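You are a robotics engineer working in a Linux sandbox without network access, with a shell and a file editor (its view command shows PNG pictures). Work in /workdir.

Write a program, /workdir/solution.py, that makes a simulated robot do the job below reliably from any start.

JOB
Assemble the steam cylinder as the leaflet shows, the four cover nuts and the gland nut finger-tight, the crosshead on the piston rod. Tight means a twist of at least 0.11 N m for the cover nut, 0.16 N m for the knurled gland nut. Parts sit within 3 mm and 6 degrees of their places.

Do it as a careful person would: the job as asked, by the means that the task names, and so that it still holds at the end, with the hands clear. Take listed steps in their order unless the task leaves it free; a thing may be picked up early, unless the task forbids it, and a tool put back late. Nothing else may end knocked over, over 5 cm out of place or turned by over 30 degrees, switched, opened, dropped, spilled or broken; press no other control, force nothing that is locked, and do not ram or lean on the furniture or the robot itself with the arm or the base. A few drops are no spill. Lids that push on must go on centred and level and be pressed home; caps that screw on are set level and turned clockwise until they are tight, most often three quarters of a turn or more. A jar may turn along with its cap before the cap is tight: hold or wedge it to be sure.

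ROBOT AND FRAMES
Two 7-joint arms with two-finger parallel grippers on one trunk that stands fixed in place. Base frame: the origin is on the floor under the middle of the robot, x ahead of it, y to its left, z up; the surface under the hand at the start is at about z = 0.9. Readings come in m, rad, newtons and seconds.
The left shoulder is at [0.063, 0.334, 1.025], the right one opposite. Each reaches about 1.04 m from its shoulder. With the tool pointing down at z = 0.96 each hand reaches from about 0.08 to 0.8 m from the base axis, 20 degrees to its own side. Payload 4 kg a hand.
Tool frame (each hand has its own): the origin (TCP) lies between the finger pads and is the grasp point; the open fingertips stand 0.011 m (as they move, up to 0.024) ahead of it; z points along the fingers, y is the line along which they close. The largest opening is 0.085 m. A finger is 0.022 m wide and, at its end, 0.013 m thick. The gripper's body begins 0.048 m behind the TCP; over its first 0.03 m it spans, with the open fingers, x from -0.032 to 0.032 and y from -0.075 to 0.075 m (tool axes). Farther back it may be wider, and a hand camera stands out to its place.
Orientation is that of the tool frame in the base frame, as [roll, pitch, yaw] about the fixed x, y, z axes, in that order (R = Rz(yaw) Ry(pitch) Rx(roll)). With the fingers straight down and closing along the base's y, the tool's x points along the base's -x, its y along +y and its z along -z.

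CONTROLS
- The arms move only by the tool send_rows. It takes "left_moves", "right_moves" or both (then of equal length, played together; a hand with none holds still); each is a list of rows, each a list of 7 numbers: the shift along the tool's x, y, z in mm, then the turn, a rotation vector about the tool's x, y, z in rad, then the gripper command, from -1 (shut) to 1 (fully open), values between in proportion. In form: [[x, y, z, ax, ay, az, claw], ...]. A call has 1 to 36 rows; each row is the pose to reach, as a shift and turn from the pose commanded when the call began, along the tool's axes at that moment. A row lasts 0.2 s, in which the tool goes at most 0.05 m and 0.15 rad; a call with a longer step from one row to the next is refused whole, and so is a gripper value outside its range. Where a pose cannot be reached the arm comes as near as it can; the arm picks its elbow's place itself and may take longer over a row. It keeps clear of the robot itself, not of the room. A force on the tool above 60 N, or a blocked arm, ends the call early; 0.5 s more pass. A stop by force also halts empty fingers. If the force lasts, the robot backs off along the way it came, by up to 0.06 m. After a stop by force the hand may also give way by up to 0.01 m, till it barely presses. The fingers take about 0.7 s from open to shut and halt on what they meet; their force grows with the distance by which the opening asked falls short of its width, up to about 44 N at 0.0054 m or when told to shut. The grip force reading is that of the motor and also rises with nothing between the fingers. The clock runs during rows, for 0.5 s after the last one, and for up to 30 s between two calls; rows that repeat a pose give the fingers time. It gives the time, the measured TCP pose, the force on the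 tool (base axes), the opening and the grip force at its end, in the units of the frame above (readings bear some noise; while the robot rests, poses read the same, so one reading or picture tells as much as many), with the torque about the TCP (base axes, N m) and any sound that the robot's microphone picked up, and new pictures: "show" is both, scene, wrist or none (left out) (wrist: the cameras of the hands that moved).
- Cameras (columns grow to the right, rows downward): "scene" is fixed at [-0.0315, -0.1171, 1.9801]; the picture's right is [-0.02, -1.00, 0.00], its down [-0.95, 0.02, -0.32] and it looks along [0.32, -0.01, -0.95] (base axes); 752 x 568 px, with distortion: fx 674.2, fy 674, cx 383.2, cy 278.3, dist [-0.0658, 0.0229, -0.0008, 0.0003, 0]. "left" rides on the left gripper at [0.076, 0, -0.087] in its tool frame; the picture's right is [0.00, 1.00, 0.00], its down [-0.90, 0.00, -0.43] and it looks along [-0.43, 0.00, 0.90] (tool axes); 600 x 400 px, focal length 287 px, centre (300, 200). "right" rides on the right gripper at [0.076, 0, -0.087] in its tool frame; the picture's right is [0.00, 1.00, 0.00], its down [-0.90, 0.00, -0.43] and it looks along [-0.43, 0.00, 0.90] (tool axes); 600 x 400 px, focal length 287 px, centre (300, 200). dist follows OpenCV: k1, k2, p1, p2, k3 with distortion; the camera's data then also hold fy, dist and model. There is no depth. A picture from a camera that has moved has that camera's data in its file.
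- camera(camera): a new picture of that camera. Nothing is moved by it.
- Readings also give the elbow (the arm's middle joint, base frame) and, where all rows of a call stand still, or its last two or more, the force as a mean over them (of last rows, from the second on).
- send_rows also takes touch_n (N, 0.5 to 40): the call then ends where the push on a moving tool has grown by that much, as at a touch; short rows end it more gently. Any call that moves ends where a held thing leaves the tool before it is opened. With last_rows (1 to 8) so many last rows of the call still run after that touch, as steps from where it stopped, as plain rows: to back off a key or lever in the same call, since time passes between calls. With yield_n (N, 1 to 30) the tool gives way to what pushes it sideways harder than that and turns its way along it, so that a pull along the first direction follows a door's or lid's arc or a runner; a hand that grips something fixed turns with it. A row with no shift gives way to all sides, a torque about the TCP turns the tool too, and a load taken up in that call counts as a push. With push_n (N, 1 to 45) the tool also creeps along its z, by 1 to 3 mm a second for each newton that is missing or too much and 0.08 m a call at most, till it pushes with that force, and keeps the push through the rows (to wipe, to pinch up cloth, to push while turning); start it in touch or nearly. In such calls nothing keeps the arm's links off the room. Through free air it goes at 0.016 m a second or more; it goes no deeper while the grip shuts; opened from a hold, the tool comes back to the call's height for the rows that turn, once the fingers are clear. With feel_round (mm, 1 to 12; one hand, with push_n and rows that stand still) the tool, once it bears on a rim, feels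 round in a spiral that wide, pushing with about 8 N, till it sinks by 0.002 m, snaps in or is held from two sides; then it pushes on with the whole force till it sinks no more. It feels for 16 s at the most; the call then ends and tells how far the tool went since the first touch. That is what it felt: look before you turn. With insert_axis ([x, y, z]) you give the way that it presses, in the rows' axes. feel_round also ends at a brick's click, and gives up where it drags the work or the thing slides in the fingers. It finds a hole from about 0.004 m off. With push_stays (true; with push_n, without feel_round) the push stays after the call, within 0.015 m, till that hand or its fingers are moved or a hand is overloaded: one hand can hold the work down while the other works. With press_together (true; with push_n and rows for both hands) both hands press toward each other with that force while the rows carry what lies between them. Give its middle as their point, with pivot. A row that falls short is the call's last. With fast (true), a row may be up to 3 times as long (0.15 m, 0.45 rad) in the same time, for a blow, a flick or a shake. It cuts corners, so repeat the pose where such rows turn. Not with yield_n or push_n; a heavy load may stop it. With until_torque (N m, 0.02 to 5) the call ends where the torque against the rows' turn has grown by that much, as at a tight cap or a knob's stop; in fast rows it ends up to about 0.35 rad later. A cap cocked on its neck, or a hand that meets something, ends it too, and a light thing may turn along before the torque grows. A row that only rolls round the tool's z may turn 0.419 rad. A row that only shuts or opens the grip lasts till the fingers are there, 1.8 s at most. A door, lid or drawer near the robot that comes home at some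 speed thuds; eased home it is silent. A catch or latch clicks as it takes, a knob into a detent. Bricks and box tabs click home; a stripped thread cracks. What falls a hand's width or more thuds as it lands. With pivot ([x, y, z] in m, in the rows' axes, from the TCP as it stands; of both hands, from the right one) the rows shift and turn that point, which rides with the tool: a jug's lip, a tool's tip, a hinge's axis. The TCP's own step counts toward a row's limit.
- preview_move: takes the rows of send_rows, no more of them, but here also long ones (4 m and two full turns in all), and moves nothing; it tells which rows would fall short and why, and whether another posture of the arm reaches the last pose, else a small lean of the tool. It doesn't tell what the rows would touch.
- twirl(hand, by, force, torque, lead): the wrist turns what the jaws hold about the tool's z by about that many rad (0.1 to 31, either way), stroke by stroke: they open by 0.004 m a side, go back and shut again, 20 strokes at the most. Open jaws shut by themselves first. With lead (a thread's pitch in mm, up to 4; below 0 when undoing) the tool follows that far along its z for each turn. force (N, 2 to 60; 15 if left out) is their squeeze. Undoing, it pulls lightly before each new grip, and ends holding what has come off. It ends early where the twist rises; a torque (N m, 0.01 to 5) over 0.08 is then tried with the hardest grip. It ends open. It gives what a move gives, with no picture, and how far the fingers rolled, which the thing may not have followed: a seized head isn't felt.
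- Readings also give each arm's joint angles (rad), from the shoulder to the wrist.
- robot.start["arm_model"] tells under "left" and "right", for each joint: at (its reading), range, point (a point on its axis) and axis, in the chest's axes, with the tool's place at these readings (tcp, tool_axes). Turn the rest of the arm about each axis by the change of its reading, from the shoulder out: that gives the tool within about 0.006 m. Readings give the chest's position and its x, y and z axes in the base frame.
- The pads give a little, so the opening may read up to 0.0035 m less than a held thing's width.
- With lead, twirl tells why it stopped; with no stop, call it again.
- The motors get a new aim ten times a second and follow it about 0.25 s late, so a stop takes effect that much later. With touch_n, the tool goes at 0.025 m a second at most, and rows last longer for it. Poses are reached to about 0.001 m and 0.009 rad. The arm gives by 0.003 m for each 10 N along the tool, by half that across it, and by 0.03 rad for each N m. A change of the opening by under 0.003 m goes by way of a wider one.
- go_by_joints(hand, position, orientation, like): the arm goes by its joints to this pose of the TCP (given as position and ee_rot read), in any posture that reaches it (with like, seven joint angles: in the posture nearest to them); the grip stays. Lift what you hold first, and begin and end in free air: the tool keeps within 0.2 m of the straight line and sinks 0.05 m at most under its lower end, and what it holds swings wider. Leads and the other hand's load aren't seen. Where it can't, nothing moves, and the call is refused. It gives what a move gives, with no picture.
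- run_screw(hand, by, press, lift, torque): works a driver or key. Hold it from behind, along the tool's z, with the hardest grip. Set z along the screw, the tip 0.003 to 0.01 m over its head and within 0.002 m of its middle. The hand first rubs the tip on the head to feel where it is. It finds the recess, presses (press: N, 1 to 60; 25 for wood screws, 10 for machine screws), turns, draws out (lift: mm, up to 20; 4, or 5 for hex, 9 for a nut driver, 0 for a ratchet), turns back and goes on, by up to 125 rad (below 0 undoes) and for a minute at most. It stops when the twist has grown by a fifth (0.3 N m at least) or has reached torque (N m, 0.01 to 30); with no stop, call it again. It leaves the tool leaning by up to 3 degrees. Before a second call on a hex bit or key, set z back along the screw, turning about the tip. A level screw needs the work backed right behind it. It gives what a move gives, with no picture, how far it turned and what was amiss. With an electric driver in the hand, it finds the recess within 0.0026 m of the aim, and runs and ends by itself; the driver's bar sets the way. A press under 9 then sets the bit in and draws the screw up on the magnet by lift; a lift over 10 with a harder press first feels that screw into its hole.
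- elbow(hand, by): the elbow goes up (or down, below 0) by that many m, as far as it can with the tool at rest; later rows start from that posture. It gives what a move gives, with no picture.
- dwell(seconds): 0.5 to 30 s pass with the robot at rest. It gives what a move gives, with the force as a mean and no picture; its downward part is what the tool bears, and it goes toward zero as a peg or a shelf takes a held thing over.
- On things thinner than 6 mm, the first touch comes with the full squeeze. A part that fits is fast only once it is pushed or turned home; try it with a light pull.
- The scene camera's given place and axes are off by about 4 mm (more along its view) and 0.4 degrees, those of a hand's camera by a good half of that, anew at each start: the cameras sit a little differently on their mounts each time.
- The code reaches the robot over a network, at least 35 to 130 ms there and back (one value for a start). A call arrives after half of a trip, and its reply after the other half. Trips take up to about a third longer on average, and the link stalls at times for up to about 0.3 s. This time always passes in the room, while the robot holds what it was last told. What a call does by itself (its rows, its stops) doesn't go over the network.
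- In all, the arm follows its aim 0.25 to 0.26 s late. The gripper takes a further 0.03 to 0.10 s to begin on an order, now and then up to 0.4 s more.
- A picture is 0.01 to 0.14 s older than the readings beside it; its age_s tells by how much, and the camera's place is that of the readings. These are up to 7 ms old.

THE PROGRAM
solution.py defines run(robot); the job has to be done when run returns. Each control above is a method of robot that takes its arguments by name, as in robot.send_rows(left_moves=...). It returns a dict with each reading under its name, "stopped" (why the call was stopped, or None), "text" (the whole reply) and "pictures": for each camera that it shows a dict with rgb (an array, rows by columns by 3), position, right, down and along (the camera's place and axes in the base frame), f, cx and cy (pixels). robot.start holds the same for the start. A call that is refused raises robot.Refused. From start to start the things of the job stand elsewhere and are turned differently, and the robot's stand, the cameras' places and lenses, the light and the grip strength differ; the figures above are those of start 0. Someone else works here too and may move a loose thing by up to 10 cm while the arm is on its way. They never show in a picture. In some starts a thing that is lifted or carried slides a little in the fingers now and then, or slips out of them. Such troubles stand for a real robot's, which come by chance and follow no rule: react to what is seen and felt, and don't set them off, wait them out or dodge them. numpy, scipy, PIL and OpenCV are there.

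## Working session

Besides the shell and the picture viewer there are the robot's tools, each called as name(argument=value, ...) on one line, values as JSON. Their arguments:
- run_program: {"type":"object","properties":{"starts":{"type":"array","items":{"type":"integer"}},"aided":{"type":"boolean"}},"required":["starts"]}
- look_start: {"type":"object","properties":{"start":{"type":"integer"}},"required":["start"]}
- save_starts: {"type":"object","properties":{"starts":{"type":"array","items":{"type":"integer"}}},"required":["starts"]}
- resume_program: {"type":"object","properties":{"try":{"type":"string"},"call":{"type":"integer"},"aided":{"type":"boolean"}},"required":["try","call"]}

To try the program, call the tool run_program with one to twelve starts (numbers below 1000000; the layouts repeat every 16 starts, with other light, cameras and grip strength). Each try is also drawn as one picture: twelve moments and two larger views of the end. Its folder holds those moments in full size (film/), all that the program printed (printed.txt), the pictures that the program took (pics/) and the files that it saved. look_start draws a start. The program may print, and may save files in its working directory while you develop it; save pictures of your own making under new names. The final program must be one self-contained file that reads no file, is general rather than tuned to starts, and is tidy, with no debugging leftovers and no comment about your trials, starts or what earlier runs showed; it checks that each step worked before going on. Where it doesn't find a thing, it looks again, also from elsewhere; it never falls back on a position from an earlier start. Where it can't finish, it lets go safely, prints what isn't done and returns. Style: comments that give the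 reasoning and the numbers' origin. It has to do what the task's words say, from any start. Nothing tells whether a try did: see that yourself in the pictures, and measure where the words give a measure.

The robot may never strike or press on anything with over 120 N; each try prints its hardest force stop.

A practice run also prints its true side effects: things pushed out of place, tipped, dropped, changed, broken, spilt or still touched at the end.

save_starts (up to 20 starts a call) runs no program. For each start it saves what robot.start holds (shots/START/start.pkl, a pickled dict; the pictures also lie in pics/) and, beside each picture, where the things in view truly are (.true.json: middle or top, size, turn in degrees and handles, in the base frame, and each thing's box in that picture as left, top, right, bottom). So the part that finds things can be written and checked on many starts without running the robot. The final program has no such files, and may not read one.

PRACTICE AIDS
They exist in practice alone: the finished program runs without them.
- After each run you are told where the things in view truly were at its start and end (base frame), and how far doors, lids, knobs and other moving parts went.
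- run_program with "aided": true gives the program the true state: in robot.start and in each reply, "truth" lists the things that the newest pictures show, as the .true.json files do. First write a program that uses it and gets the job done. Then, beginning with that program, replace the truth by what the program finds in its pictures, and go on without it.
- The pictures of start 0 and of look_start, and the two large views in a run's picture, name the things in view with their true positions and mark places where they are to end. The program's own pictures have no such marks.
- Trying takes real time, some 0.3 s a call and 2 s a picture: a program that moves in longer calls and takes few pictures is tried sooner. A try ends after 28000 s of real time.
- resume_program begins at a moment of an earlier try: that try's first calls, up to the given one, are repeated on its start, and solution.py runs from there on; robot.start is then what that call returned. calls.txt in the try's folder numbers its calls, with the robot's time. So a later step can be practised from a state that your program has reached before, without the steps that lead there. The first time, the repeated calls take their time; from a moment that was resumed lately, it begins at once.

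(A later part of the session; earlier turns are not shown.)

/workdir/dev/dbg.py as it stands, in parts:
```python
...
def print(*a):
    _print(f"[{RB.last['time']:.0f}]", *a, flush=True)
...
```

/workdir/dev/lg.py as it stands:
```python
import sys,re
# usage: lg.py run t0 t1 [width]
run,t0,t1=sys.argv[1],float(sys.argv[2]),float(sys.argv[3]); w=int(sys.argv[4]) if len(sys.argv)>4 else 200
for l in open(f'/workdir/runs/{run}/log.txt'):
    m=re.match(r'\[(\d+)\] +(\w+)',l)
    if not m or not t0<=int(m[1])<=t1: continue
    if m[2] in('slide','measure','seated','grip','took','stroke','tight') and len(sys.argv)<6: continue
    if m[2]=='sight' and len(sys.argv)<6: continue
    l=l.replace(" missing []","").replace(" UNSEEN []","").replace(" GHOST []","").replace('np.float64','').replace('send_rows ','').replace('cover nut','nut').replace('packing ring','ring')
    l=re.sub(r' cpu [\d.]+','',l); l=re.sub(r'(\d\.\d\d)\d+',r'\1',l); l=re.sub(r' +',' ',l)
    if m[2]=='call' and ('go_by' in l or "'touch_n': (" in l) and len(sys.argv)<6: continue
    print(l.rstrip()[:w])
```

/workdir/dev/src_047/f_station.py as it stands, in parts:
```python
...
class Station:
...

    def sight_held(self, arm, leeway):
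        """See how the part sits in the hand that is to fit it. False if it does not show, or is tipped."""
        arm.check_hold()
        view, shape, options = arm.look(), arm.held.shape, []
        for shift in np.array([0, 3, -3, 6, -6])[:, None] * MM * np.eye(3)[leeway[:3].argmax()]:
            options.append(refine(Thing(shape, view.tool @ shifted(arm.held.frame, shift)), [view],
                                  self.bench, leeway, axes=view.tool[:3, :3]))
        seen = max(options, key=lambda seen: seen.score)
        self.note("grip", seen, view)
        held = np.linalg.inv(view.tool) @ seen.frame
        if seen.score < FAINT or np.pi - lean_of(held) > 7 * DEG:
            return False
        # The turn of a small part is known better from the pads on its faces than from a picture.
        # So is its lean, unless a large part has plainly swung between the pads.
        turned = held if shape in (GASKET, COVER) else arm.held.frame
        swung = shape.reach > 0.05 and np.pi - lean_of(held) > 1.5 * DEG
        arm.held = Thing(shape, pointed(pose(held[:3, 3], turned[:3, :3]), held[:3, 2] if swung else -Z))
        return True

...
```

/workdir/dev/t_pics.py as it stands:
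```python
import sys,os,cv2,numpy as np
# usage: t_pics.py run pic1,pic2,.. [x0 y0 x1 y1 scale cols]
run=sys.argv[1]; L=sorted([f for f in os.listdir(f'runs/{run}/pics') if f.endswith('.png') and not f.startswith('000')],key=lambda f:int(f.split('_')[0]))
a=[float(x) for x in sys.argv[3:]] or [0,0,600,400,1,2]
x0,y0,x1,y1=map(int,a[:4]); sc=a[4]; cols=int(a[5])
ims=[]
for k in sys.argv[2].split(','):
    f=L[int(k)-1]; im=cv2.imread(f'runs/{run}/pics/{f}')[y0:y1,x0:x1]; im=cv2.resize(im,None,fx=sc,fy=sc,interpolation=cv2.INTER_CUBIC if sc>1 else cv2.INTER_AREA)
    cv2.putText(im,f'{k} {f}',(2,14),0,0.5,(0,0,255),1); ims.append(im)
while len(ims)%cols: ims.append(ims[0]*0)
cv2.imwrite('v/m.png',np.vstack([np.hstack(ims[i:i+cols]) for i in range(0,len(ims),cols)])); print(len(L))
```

View /workdir/v/m.png

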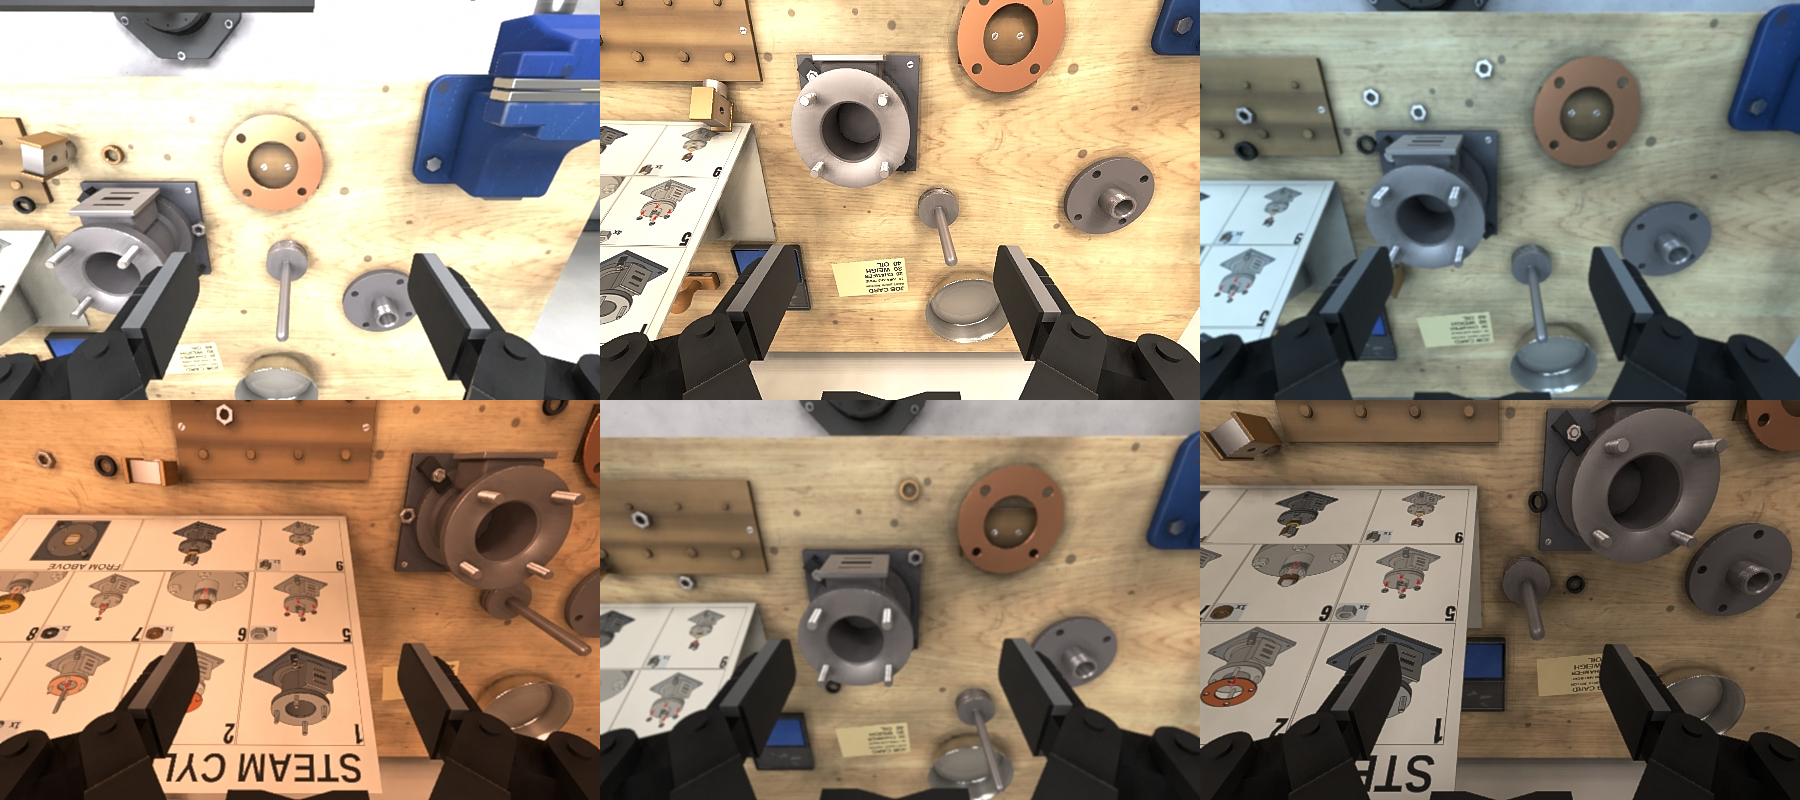

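run_program(starts=[617,406,546,254,501,512,518,538], aided=true)

```text
start 617: the program ran to its end; ended at 1691 s after 900 calls; force stops 0; side effects: none; picture: runs/056_start617/film.png
truly, at the start (base frame, m): piston with rod middle [0.502, 0.422, 0.972], turned -122.0 degrees; copper gasket middle [0.356, 0.407, 0.915], turned -89.0 degrees; back cover middle [0.585, 0.571, 0.922], turned 110.0 degrees; neck bush middle [0.345, 0.206, 0.904], turned -48.0 degrees; packing ring middle [0.412, 0.074, 0.912], turned 50.0 degrees; packing ring middle [0.58, 0.18, 0.904], turned 5.0 degrees; crosshead middle [0.338, 0.146, 0.927], turned 162.0 degrees; cover nut middle [0.447, 0.302, 0.914], turned -157.0 degrees; cover nut middle [0.421, -0.004, 0.908], turned 42.0 degrees; cover nut middle [0.475, 0.117, 0.904], turned 64.0 degrees; cover nut middle [0.422, -0.079, 0.904], turned 174.0 degrees; knurled gland nut middle [0.338, -0.188, 0.908], turned -73.0 degrees; cylinder leaflet middle [0.552, -0.13, 1.033], turned -90.0 degrees; vice jaw middle [0.261, 0.67, 0.97], slid to 0.0 (shut 0.0, open 0.08); vice screw bar middle [0.186, 0.67, 0.946], turned to 0.0 degrees (shut 0.0, open 200.0); ink pad middle [0.736, 0.06, 0.908], turned -90.0 degrees
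truly, at the end (base frame, m): copper gasket middle [0.457, 0.229, 1.001], turned 179.0 degrees; back cover middle [0.456, 0.231, 1.02], turned 90.0 degrees; crosshead middle [0.456, 0.231, 1.078], turned -90.0 degrees; cover nut middle [0.491, 0.265, 1.017], turned 1.0 degrees; cover nut middle [0.421, 0.265, 1.017], turned -151.0 degrees; cover nut middle [0.421, 0.195, 1.017], turned 62.0 degrees; cover nut middle [0.491, 0.195, 1.017], turned -30.0 degrees; knurled gland nut middle [0.456, 0.231, 1.041], turned 48.0 degrees; vice jaw middle [0.261, 0.67, 0.97], slid to 0.0 (shut 0.0, open 0.08); vice screw bar middle [0.186, 0.67, 0.946], turned to 0.0 degrees (shut 0.0, open 200.0); safety goggles middle [0.386, -0.77, 0.937], turned -80.0 degrees; chip brush middle [0.436, -0.51, 0.908], turned 5.0 degrees
truly, parts that move: vice jaw slides from 0 (shut) to 80 (open) mm: 0 at the start, 0 to 0 on the way, 0 at the end; vice screw bar turns from 0 (shut) to 200 (open) degrees: 0 at the start, 0 to 0 on the way, 0 at the end; left fitting bench drawer slides from 0 (shut) to 445 (open) mm: 0 at the start, 0 to 0 on the way, 0 at the end; second fitting bench drawer slides from 0 (shut) to 445 (open) mm: 0 at the start, 0 to 0 on the way, 0 at the end
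[100] done: finding the things
[180] trying again: the gasket does not sit in its place
[200] looking over the whole bench for a gasket
[370] done: gasket
[415] done: piston
[590] done: room round the cylinder
[640] done: back cover
[807] done: cover nut 1
[970] done: cover nut 2
[1172] done: cover nut 3
[1380] done: cover nut 4
[1431] done: neck bush
[1472] done: packing ring 1
[1522] done: packing ring 2
[1644] done: gland nut
[1682] done: crosshead

start 406: the program ran to its end; ended at 1443 s after 796 calls; force stops 0; side effects: none; picture: runs/056_start406/film.png
truly, at the start (base frame, m): piston with rod middle [0.469, 0.219, 0.972], turned 120.0 degrees; copper gasket middle [0.261, 0.31, 0.915], turned -90.0 degrees; back cover middle [0.474, 0.381, 0.922], turned -13.0 degrees; neck bush middle [0.204, 0.058, 0.904], turned 138.0 degrees; packing ring middle [0.231, 0.207, 0.904], turned -102.0 degrees; packing ring middle [0.297, -0.317, 0.904], turned 102.0 degrees; crosshead middle [0.303, -0.248, 0.927], turned 86.0 degrees; cover nut middle [0.245, -0.164, 0.912], turned 145.0 degrees; cover nut middle [0.353, 0.056, 0.914], turned -125.0 degrees; cover nut middle [0.21, 0.143, 0.904], turned 81.0 degrees; cover nut middle [0.291, -0.388, 0.904], turned -132.0 degrees; knurled gland nut middle [0.204, -0.288, 0.908], turned 102.0 degrees; cylinder leaflet middle [0.452, -0.23, 1.033], turned -90.0 degrees; ink pad middle [0.636, -0.04, 0.908], turned -90.0 degrees; rubber stamp middle [0.636, -0.17, 0.939], turned -90.0 degrees; second fitting bench drawer middle [0.367, -0.173, 0.777], slid to 0.0 (shut 0.0, open 0.445)
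truly, at the end (base frame, m): copper gasket middle [0.356, 0.131, 1.001], turned -91.0 degrees; back cover middle [0.356, 0.131, 1.02], turned -90.0 degrees; crosshead middle [0.356, 0.131, 1.078], turned 90.0 degrees; cover nut middle [0.321, 0.165, 1.017], turned 86.0 degrees; cover nut middle [0.391, 0.165, 1.017], turned 116.0 degrees; cover nut middle [0.321, 0.095, 1.017], turned 119.0 degrees; cover nut middle [0.391, 0.095, 1.017], turned -34.0 degrees; knurled gland nut middle [0.356, 0.131, 1.041], turned -117.0 degrees; vice jaw middle [0.161, 0.57, 0.97], slid to 0.0 (shut 0.0, open 0.08); vice screw bar middle [0.086, 0.57, 0.946], turned to 0.0 degrees (shut 0.0, open 200.0); chip brush middle [0.336, -0.61, 0.908], turned 5.0 degrees; safety goggles middle [0.286, -0.87, 0.937], turned -80.0 degrees
truly, parts that move: second fitting bench drawer slides from 0 (shut) to 445 (open) mm: 0 at the start, 0 to 0 on the way, 0 at the end; vice jaw slides from 0 (shut) to 80 (open) mm: 0 at the start, 0 to 0 on the way, 0 at the end; left fitting bench drawer slides from 0 (shut) to 445 (open) mm: 0 at the start, 0 to 0 on the way, 0 at the end; vice screw bar turns from 0 (shut) to 200 (open) degrees: 0 at the start, 0 to 0 on the way, 0 at the end
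[88] done: finding the things
[162] done: gasket
[201] done: piston
[232] done: room round the cylinder
[274] done: back cover
[443] done: cover nut 1
[459] trying again: the cover nut is not where it was
[674] done: cover nut 2
[856] done: cover nut 3
[1072] done: cover nut 4
[1105] done: neck bush
[1137] done: packing ring 1
[1220] done: packing ring 2
[1395] done: gland nut
[1432] done: crosshead

start 546: the program ran to its end; ended at 1347 s after 775 calls; force stops 0; side effects: none; picture: runs/056_start546/film.png
truly, at the start (base frame, m): piston with rod middle [0.489, 0.339, 0.972], turned -61.0 degrees; copper gasket middle [0.261, 0.41, 0.915], turned -90.0 degrees; back cover middle [0.472, 0.594, 0.922], turned -6.0 degrees; neck bush middle [0.305, -0.206, 0.904], turned -103.0 degrees; packing ring middle [0.209, 0.218, 0.904], turned 24.0 degrees; packing ring middle [0.321, -0.151, 0.904], turned 133.0 degrees; crosshead middle [0.338, 0.048, 0.926], turned -1.0 degrees; cover nut middle [0.207, 0.138, 0.904], turned 96.0 degrees; cover nut middle [0.264, -0.083, 0.912], turned 154.0 degrees; cover nut middle [0.369, 0.149, 0.909], turned -84.0 degrees; knurled gland nut middle [0.251, -0.181, 0.908], turned -94.0 degrees; cylinder leaflet middle [0.456, -0.132, 1.033], turned -91.0 degrees; rubber stamp middle [0.636, -0.07, 0.939], turned -90.0 degrees; ink pad middle [0.636, 0.06, 0.908], turned -90.0 degrees; second fitting bench drawer middle [0.368, -0.073, 0.777], slid to 0.0 (shut 0.0, open 0.445); job card middle [0.636, 0.23, 0.9], turned -84.0 degrees
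truly, at the end (base frame, m): copper gasket middle [0.356, 0.23, 1.001], turned 180.0 degrees; back cover middle [0.357, 0.229, 1.02], turned 0.0 degrees; crosshead middle [0.356, 0.229, 1.078], turned 90.0 degrees; cover nut middle [0.321, 0.195, 1.017], turned 123.0 degrees; cover nut middle [0.321, 0.265, 1.017], turned 149.0 degrees; cover nut middle [0.391, 0.265, 1.017], turned 121.0 degrees; cover nut middle [0.391, 0.195, 1.017], turned -150.0 degrees; knurled gland nut middle [0.357, 0.229, 1.041], turned 42.0 degrees; vice jaw middle [0.161, 0.67, 0.97], slid to 0.0 (shut 0.0, open 0.08); vice screw bar middle [0.086, 0.67, 0.946], turned to 0.0 degrees (shut 0.0, open 200.0); chip brush middle [0.336, -0.51, 0.908], turned 5.0 degrees; safety goggles middle [0.286, -0.77, 0.937], turned -80.0 degrees; bench grinder wheels middle [0.536, -0.77, 1.025], turned to 0.0 degrees (shut 0.0, open 180.0)
truly, parts that move: second fitting bench drawer slides from 0 (shut) to 445 (open) mm: 0 at the start, 0 to 0 on the way, 0 at the end; bench grinder wheels turns from 0 (shut) to 180 (open) degrees: 0 at the start, 0 to 0 on the way, 0 at the end; vice jaw slides from 0 (shut) to 80 (open) mm: 0 at the start, 0 to 0 on the way, 0 at the end; left fitting bench drawer slides from 0 (shut) to 445 (open) mm: 0 at the start, 0 to 0 on the way, 0 at the end; vice screw bar turns from 0 (shut) to 200 (open) degrees: 0 at the start, 0 to 0 on the way, 0 at the end
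[92] done: finding the things
[168] done: gasket
[207] done: piston
[244] done: room round the cylinder
[294] done: back cover
[458] done: cover nut 1
[637] done: cover nut 2
[811] done: cover nut 3
[1033] done: cover nut 4
[1066] done: neck bush
[1104] done: packing ring 1
[1146] done: packing ring 2
[1275] done: gland nut
[1340] done: crosshead

start 254: the program ran to its end; ended at 1420 s after 833 calls; force stops 0; side effects: none; picture: runs/056_start254/film.png
truly, at the start (base frame, m): piston with rod middle [0.581, 0.305, 0.972], turned 60.0 degrees; copper gasket middle [0.361, 0.36, 0.915], turned -90.0 degrees; back cover middle [0.54, 0.499, 0.922], turned -167.0 degrees; neck bush middle [0.345, -0.111, 0.912], turned 2.0 degrees; packing ring middle [0.405, -0.059, 0.912], turned -72.0 degrees; packing ring middle [0.399, 0.089, 0.904], turned 4.0 degrees; crosshead middle [0.598, 0.088, 0.927], turned -86.0 degrees; cover nut middle [0.312, 0.24, 0.904], turned 74.0 degrees; cover nut middle [0.359, 0.161, 0.904], turned 2.0 degrees; cover nut middle [0.342, 0.107, 0.904], turned 139.0 degrees; cover nut middle [0.362, -0.042, 0.912], turned -52.0 degrees; knurled gland nut middle [0.367, -0.259, 0.908], turned -2.0 degrees; cylinder leaflet middle [0.543, -0.173, 1.033], turned -90.0 degrees; second fitting bench drawer middle [0.468, -0.123, 0.777], slid to 0.0 (shut 0.0, open 0.445); vice jaw middle [0.261, 0.62, 0.97], slid to 0.0 (shut 0.0, open 0.08); left fitting bench drawer middle [0.468, 0.431, 0.777], slid to 0.0 (shut 0.0, open 0.445)
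truly, at the end (base frame, m): copper gasket middle [0.457, 0.179, 1.001], turned -90.0 degrees; back cover middle [0.457, 0.179, 1.02], turned 180.0 degrees; crosshead middle [0.457, 0.179, 1.078], turned -90.0 degrees; cover nut middle [0.421, 0.215, 1.017], turned -34.0 degrees; cover nut middle [0.421, 0.145, 1.017], turned 0.0 degrees; cover nut middle [0.491, 0.215, 1.017], turned -1.0 degrees; cover nut middle [0.491, 0.145, 1.017], turned -95.0 degrees; knurled gland nut middle [0.457, 0.179, 1.041], turned 146.0 degrees; vice jaw middle [0.261, 0.62, 0.97], slid to 0.0 (shut 0.0, open 0.08); vice screw bar middle [0.186, 0.62, 0.946], turned to 0.0 degrees (shut 0.0, open 200.0); chip brush middle [0.436, -0.56, 0.908], turned 5.0 degrees; safety goggles middle [0.386, -0.82, 0.937], turned -80.0 degrees
truly, parts that move: second fitting bench drawer slides from 0 (shut) to 445 (open) mm: 0 at the start, 0 to 0 on the way, 0 at the end; vice jaw slides from 0 (shut) to 80 (open) mm: 0 at the start, 0 to 0 on the way, 0 at the end; left fitting bench drawer slides from 0 (shut) to 445 (open) mm: 0 at the start, 0 to 0 on the way, 0 at the end; vice screw bar turns from 0 (shut) to 200 (open) degrees: 0 at the start, 0 to 0 on the way, 0 at the end
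[89] done: finding the things
[172] done: gasket
[228] done: piston
[286] done: room round the cylinder
[291] trying again: the back cover is not where it was
[370] done: back cover
[543] done: cover nut 1
[722] done: cover nut 2
[902] done: cover nut 3
[1064] done: cover nut 4
[1095] done: neck bush
[1137] done: packing ring 1
[1173] done: packing ring 2
[1338] done: gland nut
[1413] done: crosshead

start 501: the program ran to its end; ended at 1535 s after 869 calls; force stops 0; side effects: none; picture: runs/056_start501/film.png
truly, at the start (base frame, m): piston with rod middle [0.642, 0.25, 0.972], turned -154.0 degrees; copper gasket middle [0.347, 0.258, 0.915], turned -92.0 degrees; back cover middle [0.54, 0.383, 0.922], turned 81.0 degrees; neck bush middle [0.311, 0.139, 0.904], turned -127.0 degrees; packing ring middle [0.606, 0.02, 0.904], turned 138.0 degrees; packing ring middle [0.414, -0.316, 0.904], turned -171.0 degrees; crosshead middle [0.396, -0.258, 0.935], turned 37.0 degrees; cover nut middle [0.425, -0.155, 0.904], turned 111.0 degrees; cover nut middle [0.389, 0.147, 0.914], turned -33.0 degrees; cover nut middle [0.342, -0.175, 0.912], turned 24.0 degrees; cover nut middle [0.389, -0.419, 0.904], turned -169.0 degrees; knurled gland nut middle [0.318, -0.333, 0.908], turned 143.0 degrees; cylinder leaflet middle [0.552, -0.28, 1.033], turned -90.0 degrees; second fitting bench drawer middle [0.467, -0.223, 0.777], slid to 0.0 (shut 0.0, open 0.445); ink pad middle [0.736, -0.09, 0.908], turned -90.0 degrees
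truly, at the end (base frame, m): copper gasket middle [0.456, 0.08, 1.001], turned -90.0 degrees; back cover middle [0.456, 0.08, 1.02], turned 0.0 degrees; crosshead middle [0.456, 0.081, 1.078], turned 90.0 degrees; cover nut middle [0.421, 0.045, 1.017], turned -64.0 degrees; cover nut middle [0.491, 0.115, 1.017], turned -62.0 degrees; cover nut middle [0.421, 0.115, 1.017], turned 86.0 degrees; cover nut middle [0.491, 0.045, 1.017], turned -95.0 degrees; knurled gland nut middle [0.456, 0.08, 1.041], turned -121.0 degrees; vice jaw middle [0.261, 0.52, 0.97], slid to 0.0 (shut 0.0, open 0.08); vice screw bar middle [0.186, 0.52, 0.946], turned to 0.0 degrees (shut 0.0, open 200.0)
truly, parts that move: second fitting bench drawer slides from 0 (shut) to 445 (open) mm: 0 at the start, 0 to 0 on the way, 0 at the end; vice jaw slides from 0 (shut) to 80 (open) mm: 0 at the start, 0 to 0 on the way, 0 at the end; vice screw bar turns from 0 (shut) to 200 (open) degrees: 0 at the start, 0 to 0 on the way, 0 at the end
[79] done: finding the things
[172] done: gasket
[212] done: piston
[236] done: room round the cylinder
[279] done: back cover
[291] trying again: the cover nut is not where it was
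[473] done: cover nut 1
[682] done: cover nut 2
[698] trying again: the left arm was stopped on its way: stopped in row 12 (left hand): the held thing left the tool; the commanded pose is now the measured one
[912] done: cover nut 3
[1122] done: cover nut 4
[1153] done: neck bush
[1203] done: packing ring 1
[1282] done: packing ring 2
[1442] done: gland nut
[1527] done: crosshead

start 512: the program ran to its end; ended at 1549 s after 895 calls; force stops 0; side effects: none; picture: runs/056_start512/film.png
truly, at the start (base frame, m): piston with rod middle [0.52, -0.01, 0.972], turned 79.0 degrees; copper gasket middle [0.308, 0.263, 0.915], turned -93.0 degrees; back cover middle [0.509, 0.263, 0.922], turned 39.0 degrees; neck bush middle [0.303, -0.117, 0.912], turned 125.0 degrees; packing ring middle [0.529, 0.058, 0.904], turned 37.0 degrees; packing ring middle [0.423, 0.0, 0.911], turned 14.0 degrees; crosshead middle [0.36, -0.299, 0.927], turned -66.0 degrees; cover nut middle [0.28, 0.039, 0.904], turned 175.0 degrees; cover nut middle [0.287, -0.215, 0.912], turned -142.0 degrees; cover nut middle [0.276, -0.452, 0.904], turned 173.0 degrees; cover nut middle [0.269, 0.114, 0.904], turned 29.0 degrees; knurled gland nut middle [0.335, -0.395, 0.908], turned 69.0 degrees; cylinder leaflet middle [0.502, -0.28, 1.033], turned -90.0 degrees; ink pad middle [0.686, -0.09, 0.908], turned -90.0 degrees; bench lamp middle [0.617, -0.6, 1.128], turned -105.0 degrees; chip brush middle [0.386, -0.66, 0.908], turned 5.0 degrees
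truly, at the end (base frame, m): copper gasket middle [0.406, 0.079, 1.001], turned -90.0 degrees; back cover middle [0.405, 0.079, 1.02], turned 0.0 degrees; crosshead middle [0.405, 0.08, 1.078], turned 90.0 degrees; cover nut middle [0.441, 0.115, 1.017], turned 58.0 degrees; cover nut middle [0.371, 0.115, 1.017], turned 144.0 degrees; cover nut middle [0.441, 0.045, 1.017], turned -94.0 degrees; cover nut middle [0.371, 0.045, 1.017], turned 180.0 degrees; knurled gland nut middle [0.405, 0.079, 1.041], turned -68.0 degrees; vice jaw middle [0.211, 0.52, 0.97], slid to 0.0 (shut 0.0, open 0.08); vice screw bar middle [0.136, 0.52, 0.946], turned to 0.0 degrees (shut 0.0, open 200.0); chip brush middle [0.386, -0.66, 0.908], turned 5.0 degrees
truly, parts that move: vice jaw slides from 0 (shut) to 80 (open) mm: 0 at the start, 0 to 0 on the way, 0 at the end; vice screw bar turns from 0 (shut) to 200 (open) degrees: 0 at the start, 0 to 0 on the way, 0 at the end; second fitting bench drawer slides from 0 (shut) to 445 (open) mm: 0 at the start, 0 to 0 on the way, 0 at the end; left fitting bench drawer slides from 0 (shut) to 445 (open) mm: 0 at the start, 0 to 0 on the way, 0 at the end
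[102] done: finding the things
[178] done: gasket
[231] done: piston
[260] done: room round the cylinder
[278] trying again: the back cover has shifted or tipped in the fingers
[404] trying again: the back cover sticks 24 mm above its place
[460] done: back cover
[623] done: cover nut 1
[787] done: cover nut 2
[950] done: cover nut 3
[1169] done: cover nut 4
[1214] done: neck bush
[1248] done: packing ring 1
[1278] done: packing ring 2
[1449] done: gland nut
[1541] done: crosshead

start 518: the program ran to its end; ended at 1529 s after 838 calls; force stops 0; side effects: none; picture: runs/056_start518/film.png
truly, at the start (base frame, m): piston with rod middle [0.469, 0.219, 0.972], turned 120.0 degrees; copper gasket middle [0.261, 0.31, 0.915], turned -90.0 degrees; back cover middle [0.474, 0.381, 0.922], turned -13.0 degrees; neck bush middle [0.204, 0.058, 0.904], turned 138.0 degrees; packing ring middle [0.231, 0.207, 0.904], turned -102.0 degrees; packing ring middle [0.297, -0.317, 0.904], turned 102.0 degrees; crosshead middle [0.303, -0.248, 0.927], turned 86.0 degrees; cover nut middle [0.353, 0.056, 0.914], turned -125.0 degrees; cover nut middle [0.21, 0.143, 0.904], turned 81.0 degrees; cover nut middle [0.291, -0.388, 0.904], turned -132.0 degrees; knurled gland nut middle [0.204, -0.288, 0.908], turned 102.0 degrees; cylinder leaflet middle [0.452, -0.23, 1.033], turned -90.0 degrees; ink pad middle [0.636, -0.04, 0.908], turned -90.0 degrees; rubber stamp middle [0.636, -0.17, 0.939], turned -90.0 degrees; pipe wrench middle [0.803, -0.17, 1.241], turned -161.0 degrees; job card middle [0.636, 0.13, 0.9], turned -84.0 degrees
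truly, at the end (base frame, m): copper gasket middle [0.355, 0.13, 1.001], turned -90.0 degrees; back cover middle [0.355, 0.131, 1.02], turned -90.0 degrees; crosshead middle [0.356, 0.131, 1.078], turned 90.0 degrees; cover nut middle [0.321, 0.165, 1.017], turned 85.0 degrees; cover nut middle [0.391, 0.165, 1.017], turned 117.0 degrees; cover nut middle [0.321, 0.095, 1.017], turned -1.0 degrees; cover nut middle [0.391, 0.095, 1.017], turned -34.0 degrees; knurled gland nut middle [0.355, 0.131, 1.041], turned -14.0 degrees; vice jaw middle [0.161, 0.57, 0.97], slid to 0.0 (shut 0.0, open 0.08); vice screw bar middle [0.086, 0.57, 0.946], turned to 0.0 degrees (shut 0.0, open 200.0); chip brush middle [0.336, -0.61, 0.908], turned 5.0 degrees
truly, parts that move: vice jaw slides from 0 (shut) to 80 (open) mm: 0 at the start, 0 to 0 on the way, 0 at the end; left fitting bench drawer slides from 0 (shut) to 445 (open) mm: 0 at the start, 0 to 0 on the way, 0 at the end; vice screw bar turns from 0 (shut) to 200 (open) degrees: 0 at the start, 0 to 0 on the way, 0 at the end; bench lamp switch slides from 0 (shut) to 2 (open) mm: -0 at the start, -0 to -0 on the way, -0 at the end
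[82] done: finding the things
[171] done: gasket
[212] done: piston
[241] done: room round the cylinder
[296] done: back cover
[525] done: cover nut 1
[724] done: cover nut 2
[897] done: cover nut 3
[1135] done: cover nut 4
[1180] done: neck bush
[1215] done: packing ring 1
[1299] done: packing ring 2
[1470] done: gland nut
[1520] done: crosshead

start 538: the program ran to its end; ended at 1303 s after 780 calls; force stops 0; side effects: none; picture: runs/056_start538/film.png
truly, at the start (base frame, m): piston with rod middle [0.595, 0.356, 0.972], turned 112.0 degrees; copper gasket middle [0.361, 0.41, 0.915], turned -90.0 degrees; back cover middle [0.544, 0.537, 0.922], turned 16.0 degrees; neck bush middle [0.602, 0.247, 0.904], turned -168.0 degrees; packing ring middle [0.411, -0.166, 0.904], turned 70.0 degrees; packing ring middle [0.381, -0.248, 0.904], turned -72.0 degrees; crosshead middle [0.384, -0.094, 0.935], turned -90.0 degrees; cover nut middle [0.555, 0.229, 0.904], turned 61.0 degrees; cover nut middle [0.388, 0.109, 0.909], turned -68.0 degrees; cover nut middle [0.309, -0.285, 0.904], turned -85.0 degrees; cover nut middle [0.461, 0.119, 0.904], turned 7.0 degrees; knurled gland nut middle [0.317, -0.184, 0.908], turned -89.0 degrees; cylinder leaflet middle [0.552, -0.13, 1.033], turned -90.0 degrees; second fitting bench drawer middle [0.468, -0.073, 0.777], slid to 0.0 (shut 0.0, open 0.445)
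truly, at the end (base frame, m): copper gasket middle [0.457, 0.229, 1.001], turned 180.0 degrees; back cover middle [0.456, 0.23, 1.02], turned 0.0 degrees; crosshead middle [0.456, 0.229, 1.078], turned -90.0 degrees; cover nut middle [0.421, 0.265, 1.017], turned -35.0 degrees; cover nut middle [0.491, 0.265, 1.017], turned 58.0 degrees; cover nut middle [0.491, 0.195, 1.017], turned -34.0 degrees; cover nut middle [0.421, 0.195, 1.017], turned -1.0 degrees; knurled gland nut middle [0.456, 0.23, 1.041], turned 116.0 degrees; vice screw bar middle [0.186, 0.67, 0.946], turned to 0.0 degrees (shut 0.0, open 200.0); safety goggles middle [0.386, -0.77, 0.937], turned -80.0 degrees; chip brush middle [0.436, -0.51, 0.908], turned 5.0 degrees
truly, parts that move: second fitting bench drawer slides from 0 (shut) to 445 (open) mm: 0 at the start, 0 to 0 on the way, 0 at the end; left fitting bench drawer slides from 0 (shut) to 445 (open) mm: 0 at the start, 0 to 0 on the way, 0 at the end; vice jaw slides from 0 (shut) to 80 (open) mm: 0 at the start, 0 to 0 on the way, 0 at the end; vice screw bar turns from 0 (shut) to 200 (open) degrees: 0 at the start, 0 to 0 on the way, 0 at the end
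[80] done: finding the things
[151] done: gasket
[195] done: piston
[289] done: room round the cylinder
[328] done: back cover
[484] done: cover nut 1
[655] done: cover nut 2
[822] done: cover nut 3
[1030] done: cover nut 4
[1070] done: neck bush
[1108] done: packing ring 1
[1138] done: packing ring 2
[1258] done: gland nut
[1295] done: crosshead
```

```bash
cd /workdir && python3 dev/lg.py 056_start617 100 372 170 | head -70
```

```text
[100] stock 17 gasket[-100, 177, 15] 0.79 cover[129, 341, 22] 0.66 piston[47, 192, 73] 0.54 nut[-118, -419, 7] 0.69 crosshead[-119, -84, 27] 0.63 ring[124, -50, 4] 0.77 r
[100] survey [456.2 230.9 899.9] 0.03 leaflet[96, -360, 133] 0.59 ['board[-101, -240, 6] 0.40'] MB 411
[100] take gasket[-100, 177, 15] 0.79 left cost 0.04 lean 0.02
[153] call 60 left {} row 19 the held thing left the tool F [-0.1 0.4 0.3] at [ 502. 230.3 1060.1]
[153] TROUBLE the left arm was stopped on its way: stopped in row 19 (left hand): the held thing left the tool; the commanded pose is now the measured one pic 20 call 60
[153] TROUBLE the gasket has slipped out of the fingers pic 20 call 60
[180] TROUBLE the gasket does not sit in its place pic 24 call 73
[200] stock 28 missing ['gasket', 'neck bush'] UNSEEN [('copper gasket', [-139, 13, 7], 5), ('neck bush', [-111, -25, 5], 0)]
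[298] stock 41 gasket[-140, 14, 6]T6 0.71 missing ['neck bush'] UNSEEN [('neck bush', [-111, -25, 5], 0)]
[298] take gasket[-140, 14, 6]T6 0.71 left cost 1.54 lean 5.54
[357] call 135 left {'touch_n': 3} row 9 TOUCH F [ 0.3 -0.2 -1.1] at [ 454.4 185.2 1033.2]
[370] take piston[47, 192, 73] 0.54 left cost 0.01 lean 0.04
```

```bash
cd /workdir && python3 dev/lg.py 056_start512 258 462 170 | head -70
```

```text
[260] set down ring[192, 100, 4] 1.00
[260] take cover[103, 183, 22] 0.70 left cost 0.01 lean 0.03
[278] TROUBLE the back cover has shifted or tipped in the fingers pic 33 call 135
[287] set down cover[104, 183, 22] 1.00
[287] take cover[104, 183, 22] 1.00 left cost 0.00 lean 0.00
[289] take cover[103, 185, 22] 0.58 left cost 0.01 lean 0.01
[320] call 167 left {'touch_n': 8} row 8 TOUCH F [ 1.2 -0.1 -8.5] at [ 404.2 80.7 1062.8]
[339] call 169 left {'touch_n': 8} row 2 TOUCH F [ 0.3 -0.6 -7. ] at [ 405.5 80.9 1062.3]
[341] call 171 left {'touch_n': 8} row 7 TOUCH F [ 0.8 0.1 -9.9] at [ 405.3 81. 1062.5]
[360] call 173 left {'touch_n': 8} row 3 TOUCH F [ 0.9 0.4 -8.1] at [ 405.9 80.5 1062.5]
[363] call 176 left {'touch_n': 8} row 6 TOUCH F [ 0.1 -0.4 -7.6] at [ 404.6 81.8 1062.5]
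[381] call 178 left {'touch_n': 8} row 2 TOUCH F [-0.8 -0.4 -8.3] at [ 405.7 80.5 1062.5]
[385] call 181 left {'touch_n': 8} row 7 TOUCH F [ 0.9 -1.4 -9. ] at [ 404.4 81. 1062.5]
[403] call 183 left {'touch_n': 8} row 2 TOUCH F [-1.3 -2.2 -8.3] at [ 406.3 81.3 1062.6]
[403] TROUBLE the back cover sticks 24 mm above its place pic 38 call 183
[416] set down cover[103, 185, 22] 1.00
[416] take cover[103, 185, 22] 1.00 left cost 0.00 lean 0.00
[417] take cover[100, 185, 22] 0.73 left cost 0.02 lean 0.02
[460] take nut[-126, -41, 4] 0.67 left cost 0.14 lean 0.00
```

```bash
cd /workdir && python3 dev/lg.py 056_start512 258 462 190 all | grep -v "call " | head -60; python3 dev/t_pics.py 056_start512 32,33,36,37,38,42,43,44
```

```text
[260] set down ring[192, 100, 4] 1.00
[260] take cover[103, 183, 22] 0.70 left cost 0.01 lean 0.03
[264] sight cover[104, 183, 22] 0.72 pic 30 moved 0.63 true-est [0.4 0.4 0. ] tilt 0 dyaw -0 z 0.9
[267] sight cover[104, 183, 22] 0.68 pic 31 moved 0.23 true-est [0.3 0.3 0. ] tilt 0 dyaw -0 z 0.9
[272] grip back cover 0.64 pic 32 d [ 0.4 -0.6 0.1] turn [-0.1 -0.9 -0. ] true-est [0.6 0.4 0.9] tilt 0 dyaw -0 z 0.9 w 34.50
[274] took True 34.50
[278] grip back cover 0.26 pic 33 d [-0.3 -0.1 4.4] turn [-0.1 0. -1. ] true-est [ 0.4 0.5 -16.2] tilt 1 dyaw -8 z 1.05 w 34.50
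[287] set down cover[104, 183, 22] 1.00
[287] take cover[104, 183, 22] 1.00 left cost 0.00 lean 0.00
[289] sight cover[103, 185, 22] 0.58 pic 34 moved 5.66 true-est [0.1 0.8 0.1] tilt 0 dyaw -3 z 0.9
[289] took False 43.30
[289] take cover[103, 185, 22] 0.58 left cost 0.01 lean 0.01
[291] sight cover[103, 185, 22] 0.72 pic 35 moved 3.66 true-est [0.3 0.9 0.1] tilt 0 dyaw -0 z 0.9
[294] sight cover[103, 185, 22] 0.71 pic 36 moved 0.37 true-est [0.1 0.7 0. ] tilt 0 dyaw -0 z 0.9
[298] grip back cover 0.70 pic 37 d [ 0.7 -0.5 0.1] turn [-0.1 -0.1 -0.3] true-est [0.6 1.1 0.8] tilt 0 dyaw -0 z 0.9 w 34.40
[301] took True 34.40
[305] grip back cover 0.53 pic 38 d [ 3.1 -0.1 1. ] turn [-0.3 0.4 0.7] true-est [-0.4 0.4 1.1] tilt 1 dyaw 7 z 1.08 w 34.40
[315] slide gate 69.00 gap 29.73 F [ 1.7 1.1 -10.4]
[339] slide gate 26.00 gap 23.91 F [ 0.3 -0.6 -7. ]
[360] slide gate 26.00 gap 24.13 F [ 0.9 0.4 -8.1]
[381] slide gate 26.00 gap 24.12 F [-0.8 -0.4 -8.3]
[403] slide gate 26.00 gap 24.22 F [-1.3 -2.2 -8.3]
[416] set down cover[103, 185, 22] 1.00
[416] take cover[103, 185, 22] 1.00 left cost 0.00 lean 0.00
[417] sight cover[100, 185, 22] 0.73 pic 39 moved 11.48 true-est [0.7 0.9 0. ] tilt 0 dyaw -0 z 0.9
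[417] took False 43.40
[417] take cover[100, 185, 22] 0.73 left cost 0.02 lean 0.02
[419] sight cover[100, 185, 22] 0.73 pic 40 moved 0.12 true-est [0.7 1. 0. ] tilt 0 dyaw -0 z 0.9
[422] sight cover[100, 185, 22] 0.70 pic 41 moved 0.49 true-est [0.6 0.6 0. ] tilt 0 dyaw -0 z 0.9
[426] grip back cover 0.68 pic 42 d [ 0.4 -0.5 -0. ] turn [-0.2 -0.3 -0.1] true-est [ 0.1 -0.1 0.2] tilt 0 dyaw -0 z 0.9 w 34.60
[428] took True 34.60
[432] grip back cover 0.65 pic 43 d [ 0.1 -0.1 0. ] turn [-0.2 -0.2 0. ] true-est [0.8 0.4 0.3] tilt 0 dyaw -0 z 1.08 w 34.60
[442] slide gate 69.00 gap 30.53 F [ 2. 0.6 -11.3]
[450] slide gate 26.00 gap 0.23 F [ 2.2 2.2 -10. ]
[460] seated back cover 0.61 [-0.4 -0.7 -0.1] 0.08 true-est [-0.1 -0.4 -0.2] tilt 0 dyaw -0 z 0.99
[460] take nut[-126, -41, 4] 0.67 left cost 0.14 lean 0.00
92
```

View /workdir/v/m.png

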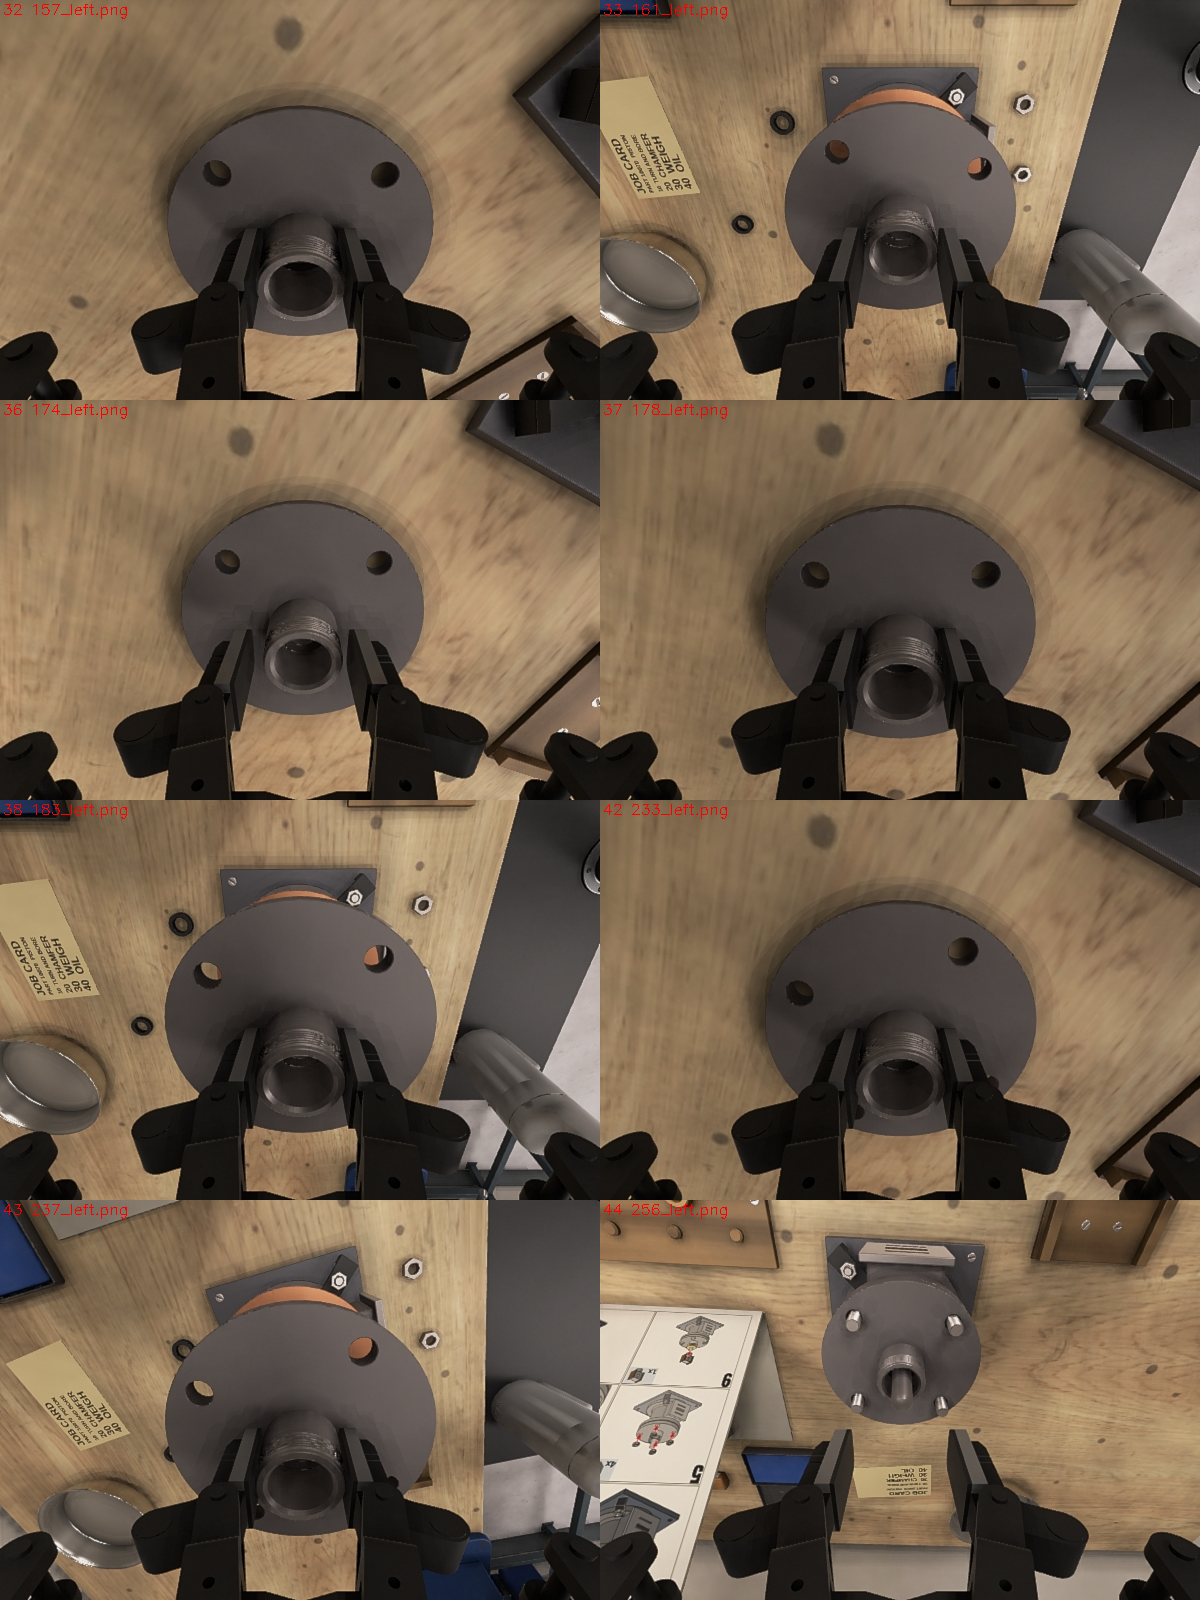

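```bash
cd /workdir && grep -n "^HELD\|^GRIPPED\|^PROPPED" -B2 src/*.py && python3 - <<'EOF'
exec(open('/workdir/dev/ed.py').read())
s=open(F).read(); i=s.index('    def sight_held'); print(s[i:i+1700])
EOF
sed -n '/^PINCHES/,/^}/p' src/e_grasp.py; ls runs/056_start512
```

```text
src/f_station.py-13-WORK_AREA = np.array([0.03, -0.07, 0]), (0.23, 0.55)    # its middle, from the cylinder, and half its size
src/f_station.py-14-# Leeways, as for refine. One view hardly tells height, so that stays with what the part rests on.
src/f_station.py:15:PROPPED = np.array([5 * MM, 5 * MM, 0.2 * MM, 0.05, 0.05, 0.2])
src/f_station.py-16-# In the tool's axes. The pads fix a held part's turn about x. As it is gripped, its depth between
src/f_station.py-17-# the fingers is known from what it rests on; what slides later on goes along the fingers.
src/f_station.py:18:GRIPPED = np.array([2 * MM, 1 * MM, 0.2 * MM, 0.005, 0.01, 0.05])
src/f_station.py:19:HELD = np.array([0.3 * MM, 1 * MM, 3 * MM, 0.005, 0.03, 0.05])
    def sight_held(self, arm, leeway):
        """See how the part sits in the hand that is to fit it. False if it does not show, or is tipped."""
        arm.check_hold()
        view, shape, options = arm.look(), arm.held.shape, []
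        for shift in np.array([0, 3, -3, 6, -6])[:, None] * MM * np.eye(3)[leeway[:3].argmax()]:
            options.append(refine(Thing(shape, view.tool @ shifted(arm.held.frame, shift)), [view],
                                  self.bench, leeway, axes=view.tool[:3, :3]))
        seen = max(options, key=lambda seen: seen.score)
        self.note("grip", seen, view)
        held = np.linalg.inv(view.tool) @ seen.frame
        if seen.score < FAINT or np.pi - lean_of(held) > 7 * DEG:
            return False
        # The turn of a small part is known better from the pads on its faces than from a picture.
        # So is its lean, unless a large part has plainly swung between the pads.
        turned = held if shape in (GASKET, COVER) else arm.held.frame
        swung = shape.reach > 0.05 and np.pi - lean_of(held) > 1.5 * DEG
        arm.held = Thing(shape, pointed(pose(held[:3, 3], turned[:3, :3]), held[:3, 2] if swung else -Z))
        return True

    def note(self, *what):
        pass

    # ---- handling

    def take(self, part, grasp):
        """Take the part and lift it. False if it turns out to lie so differently that the grasp
        has to be planned anew."""
        arm, pinch, name = self.use(grasp.arm), grasp.pinch, part.shape.name
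        grip = np.linalg.inv(part.frame) @ grasp.tool       # the grasp follows the part as it is seen
        arm.opening = pinch.opening
        self.go(arm, backed(grasp.tool, HOVER))
        i
PINCHES = {
    # The gasket is wider than the hand opens: it is taken across its band, between two holes.
    GASKET: [Pinch(1, 32.7, 6, [quarter + off for quarter in range(0, 360, 90) for off in (0, -15, 15)],
                   radius=45.65)],
    # By the rod; if the piston lies, close to its heavy end or by that.
    PISTON: [Pinch(112, 14, 18, AROUND), Pinch(47, 14, 9, AROUND, steady=False),
             Pinch(12, 60, 7, AROUND, steady=False)],
    COVER: [Pinch(32, 34, 14, AROUND)],         # by the stuffing box
    NUT: [Pinch(4, 17, 2.7, (0, 60, 120)), Pinch(4, 19.6, 2.7, AROUND, steady=False)],
    BUSH: [Pinch(4, 24, 2.7, AROUND)],
    RING: [Pinch(4, 24, 2.7, AROUND)],
    GLAND: [Pinch(7.5, 45, 3, AROUND)],
    # Fingers that come aslant meet the crosshead's slippers, which are wider than its body.
    CROSSHEAD: [Pinch(38, 22, 10, [90]), Pinch(38, 44, 10, [0]), Pinch(34, 25.2, 10, [90], steady=False),
                Pinch(7, 25.6, 8, AROUND, steady=False)],
}
calls.txt
film
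film.png
log.txt
pics
printed.txt
solution.py
```

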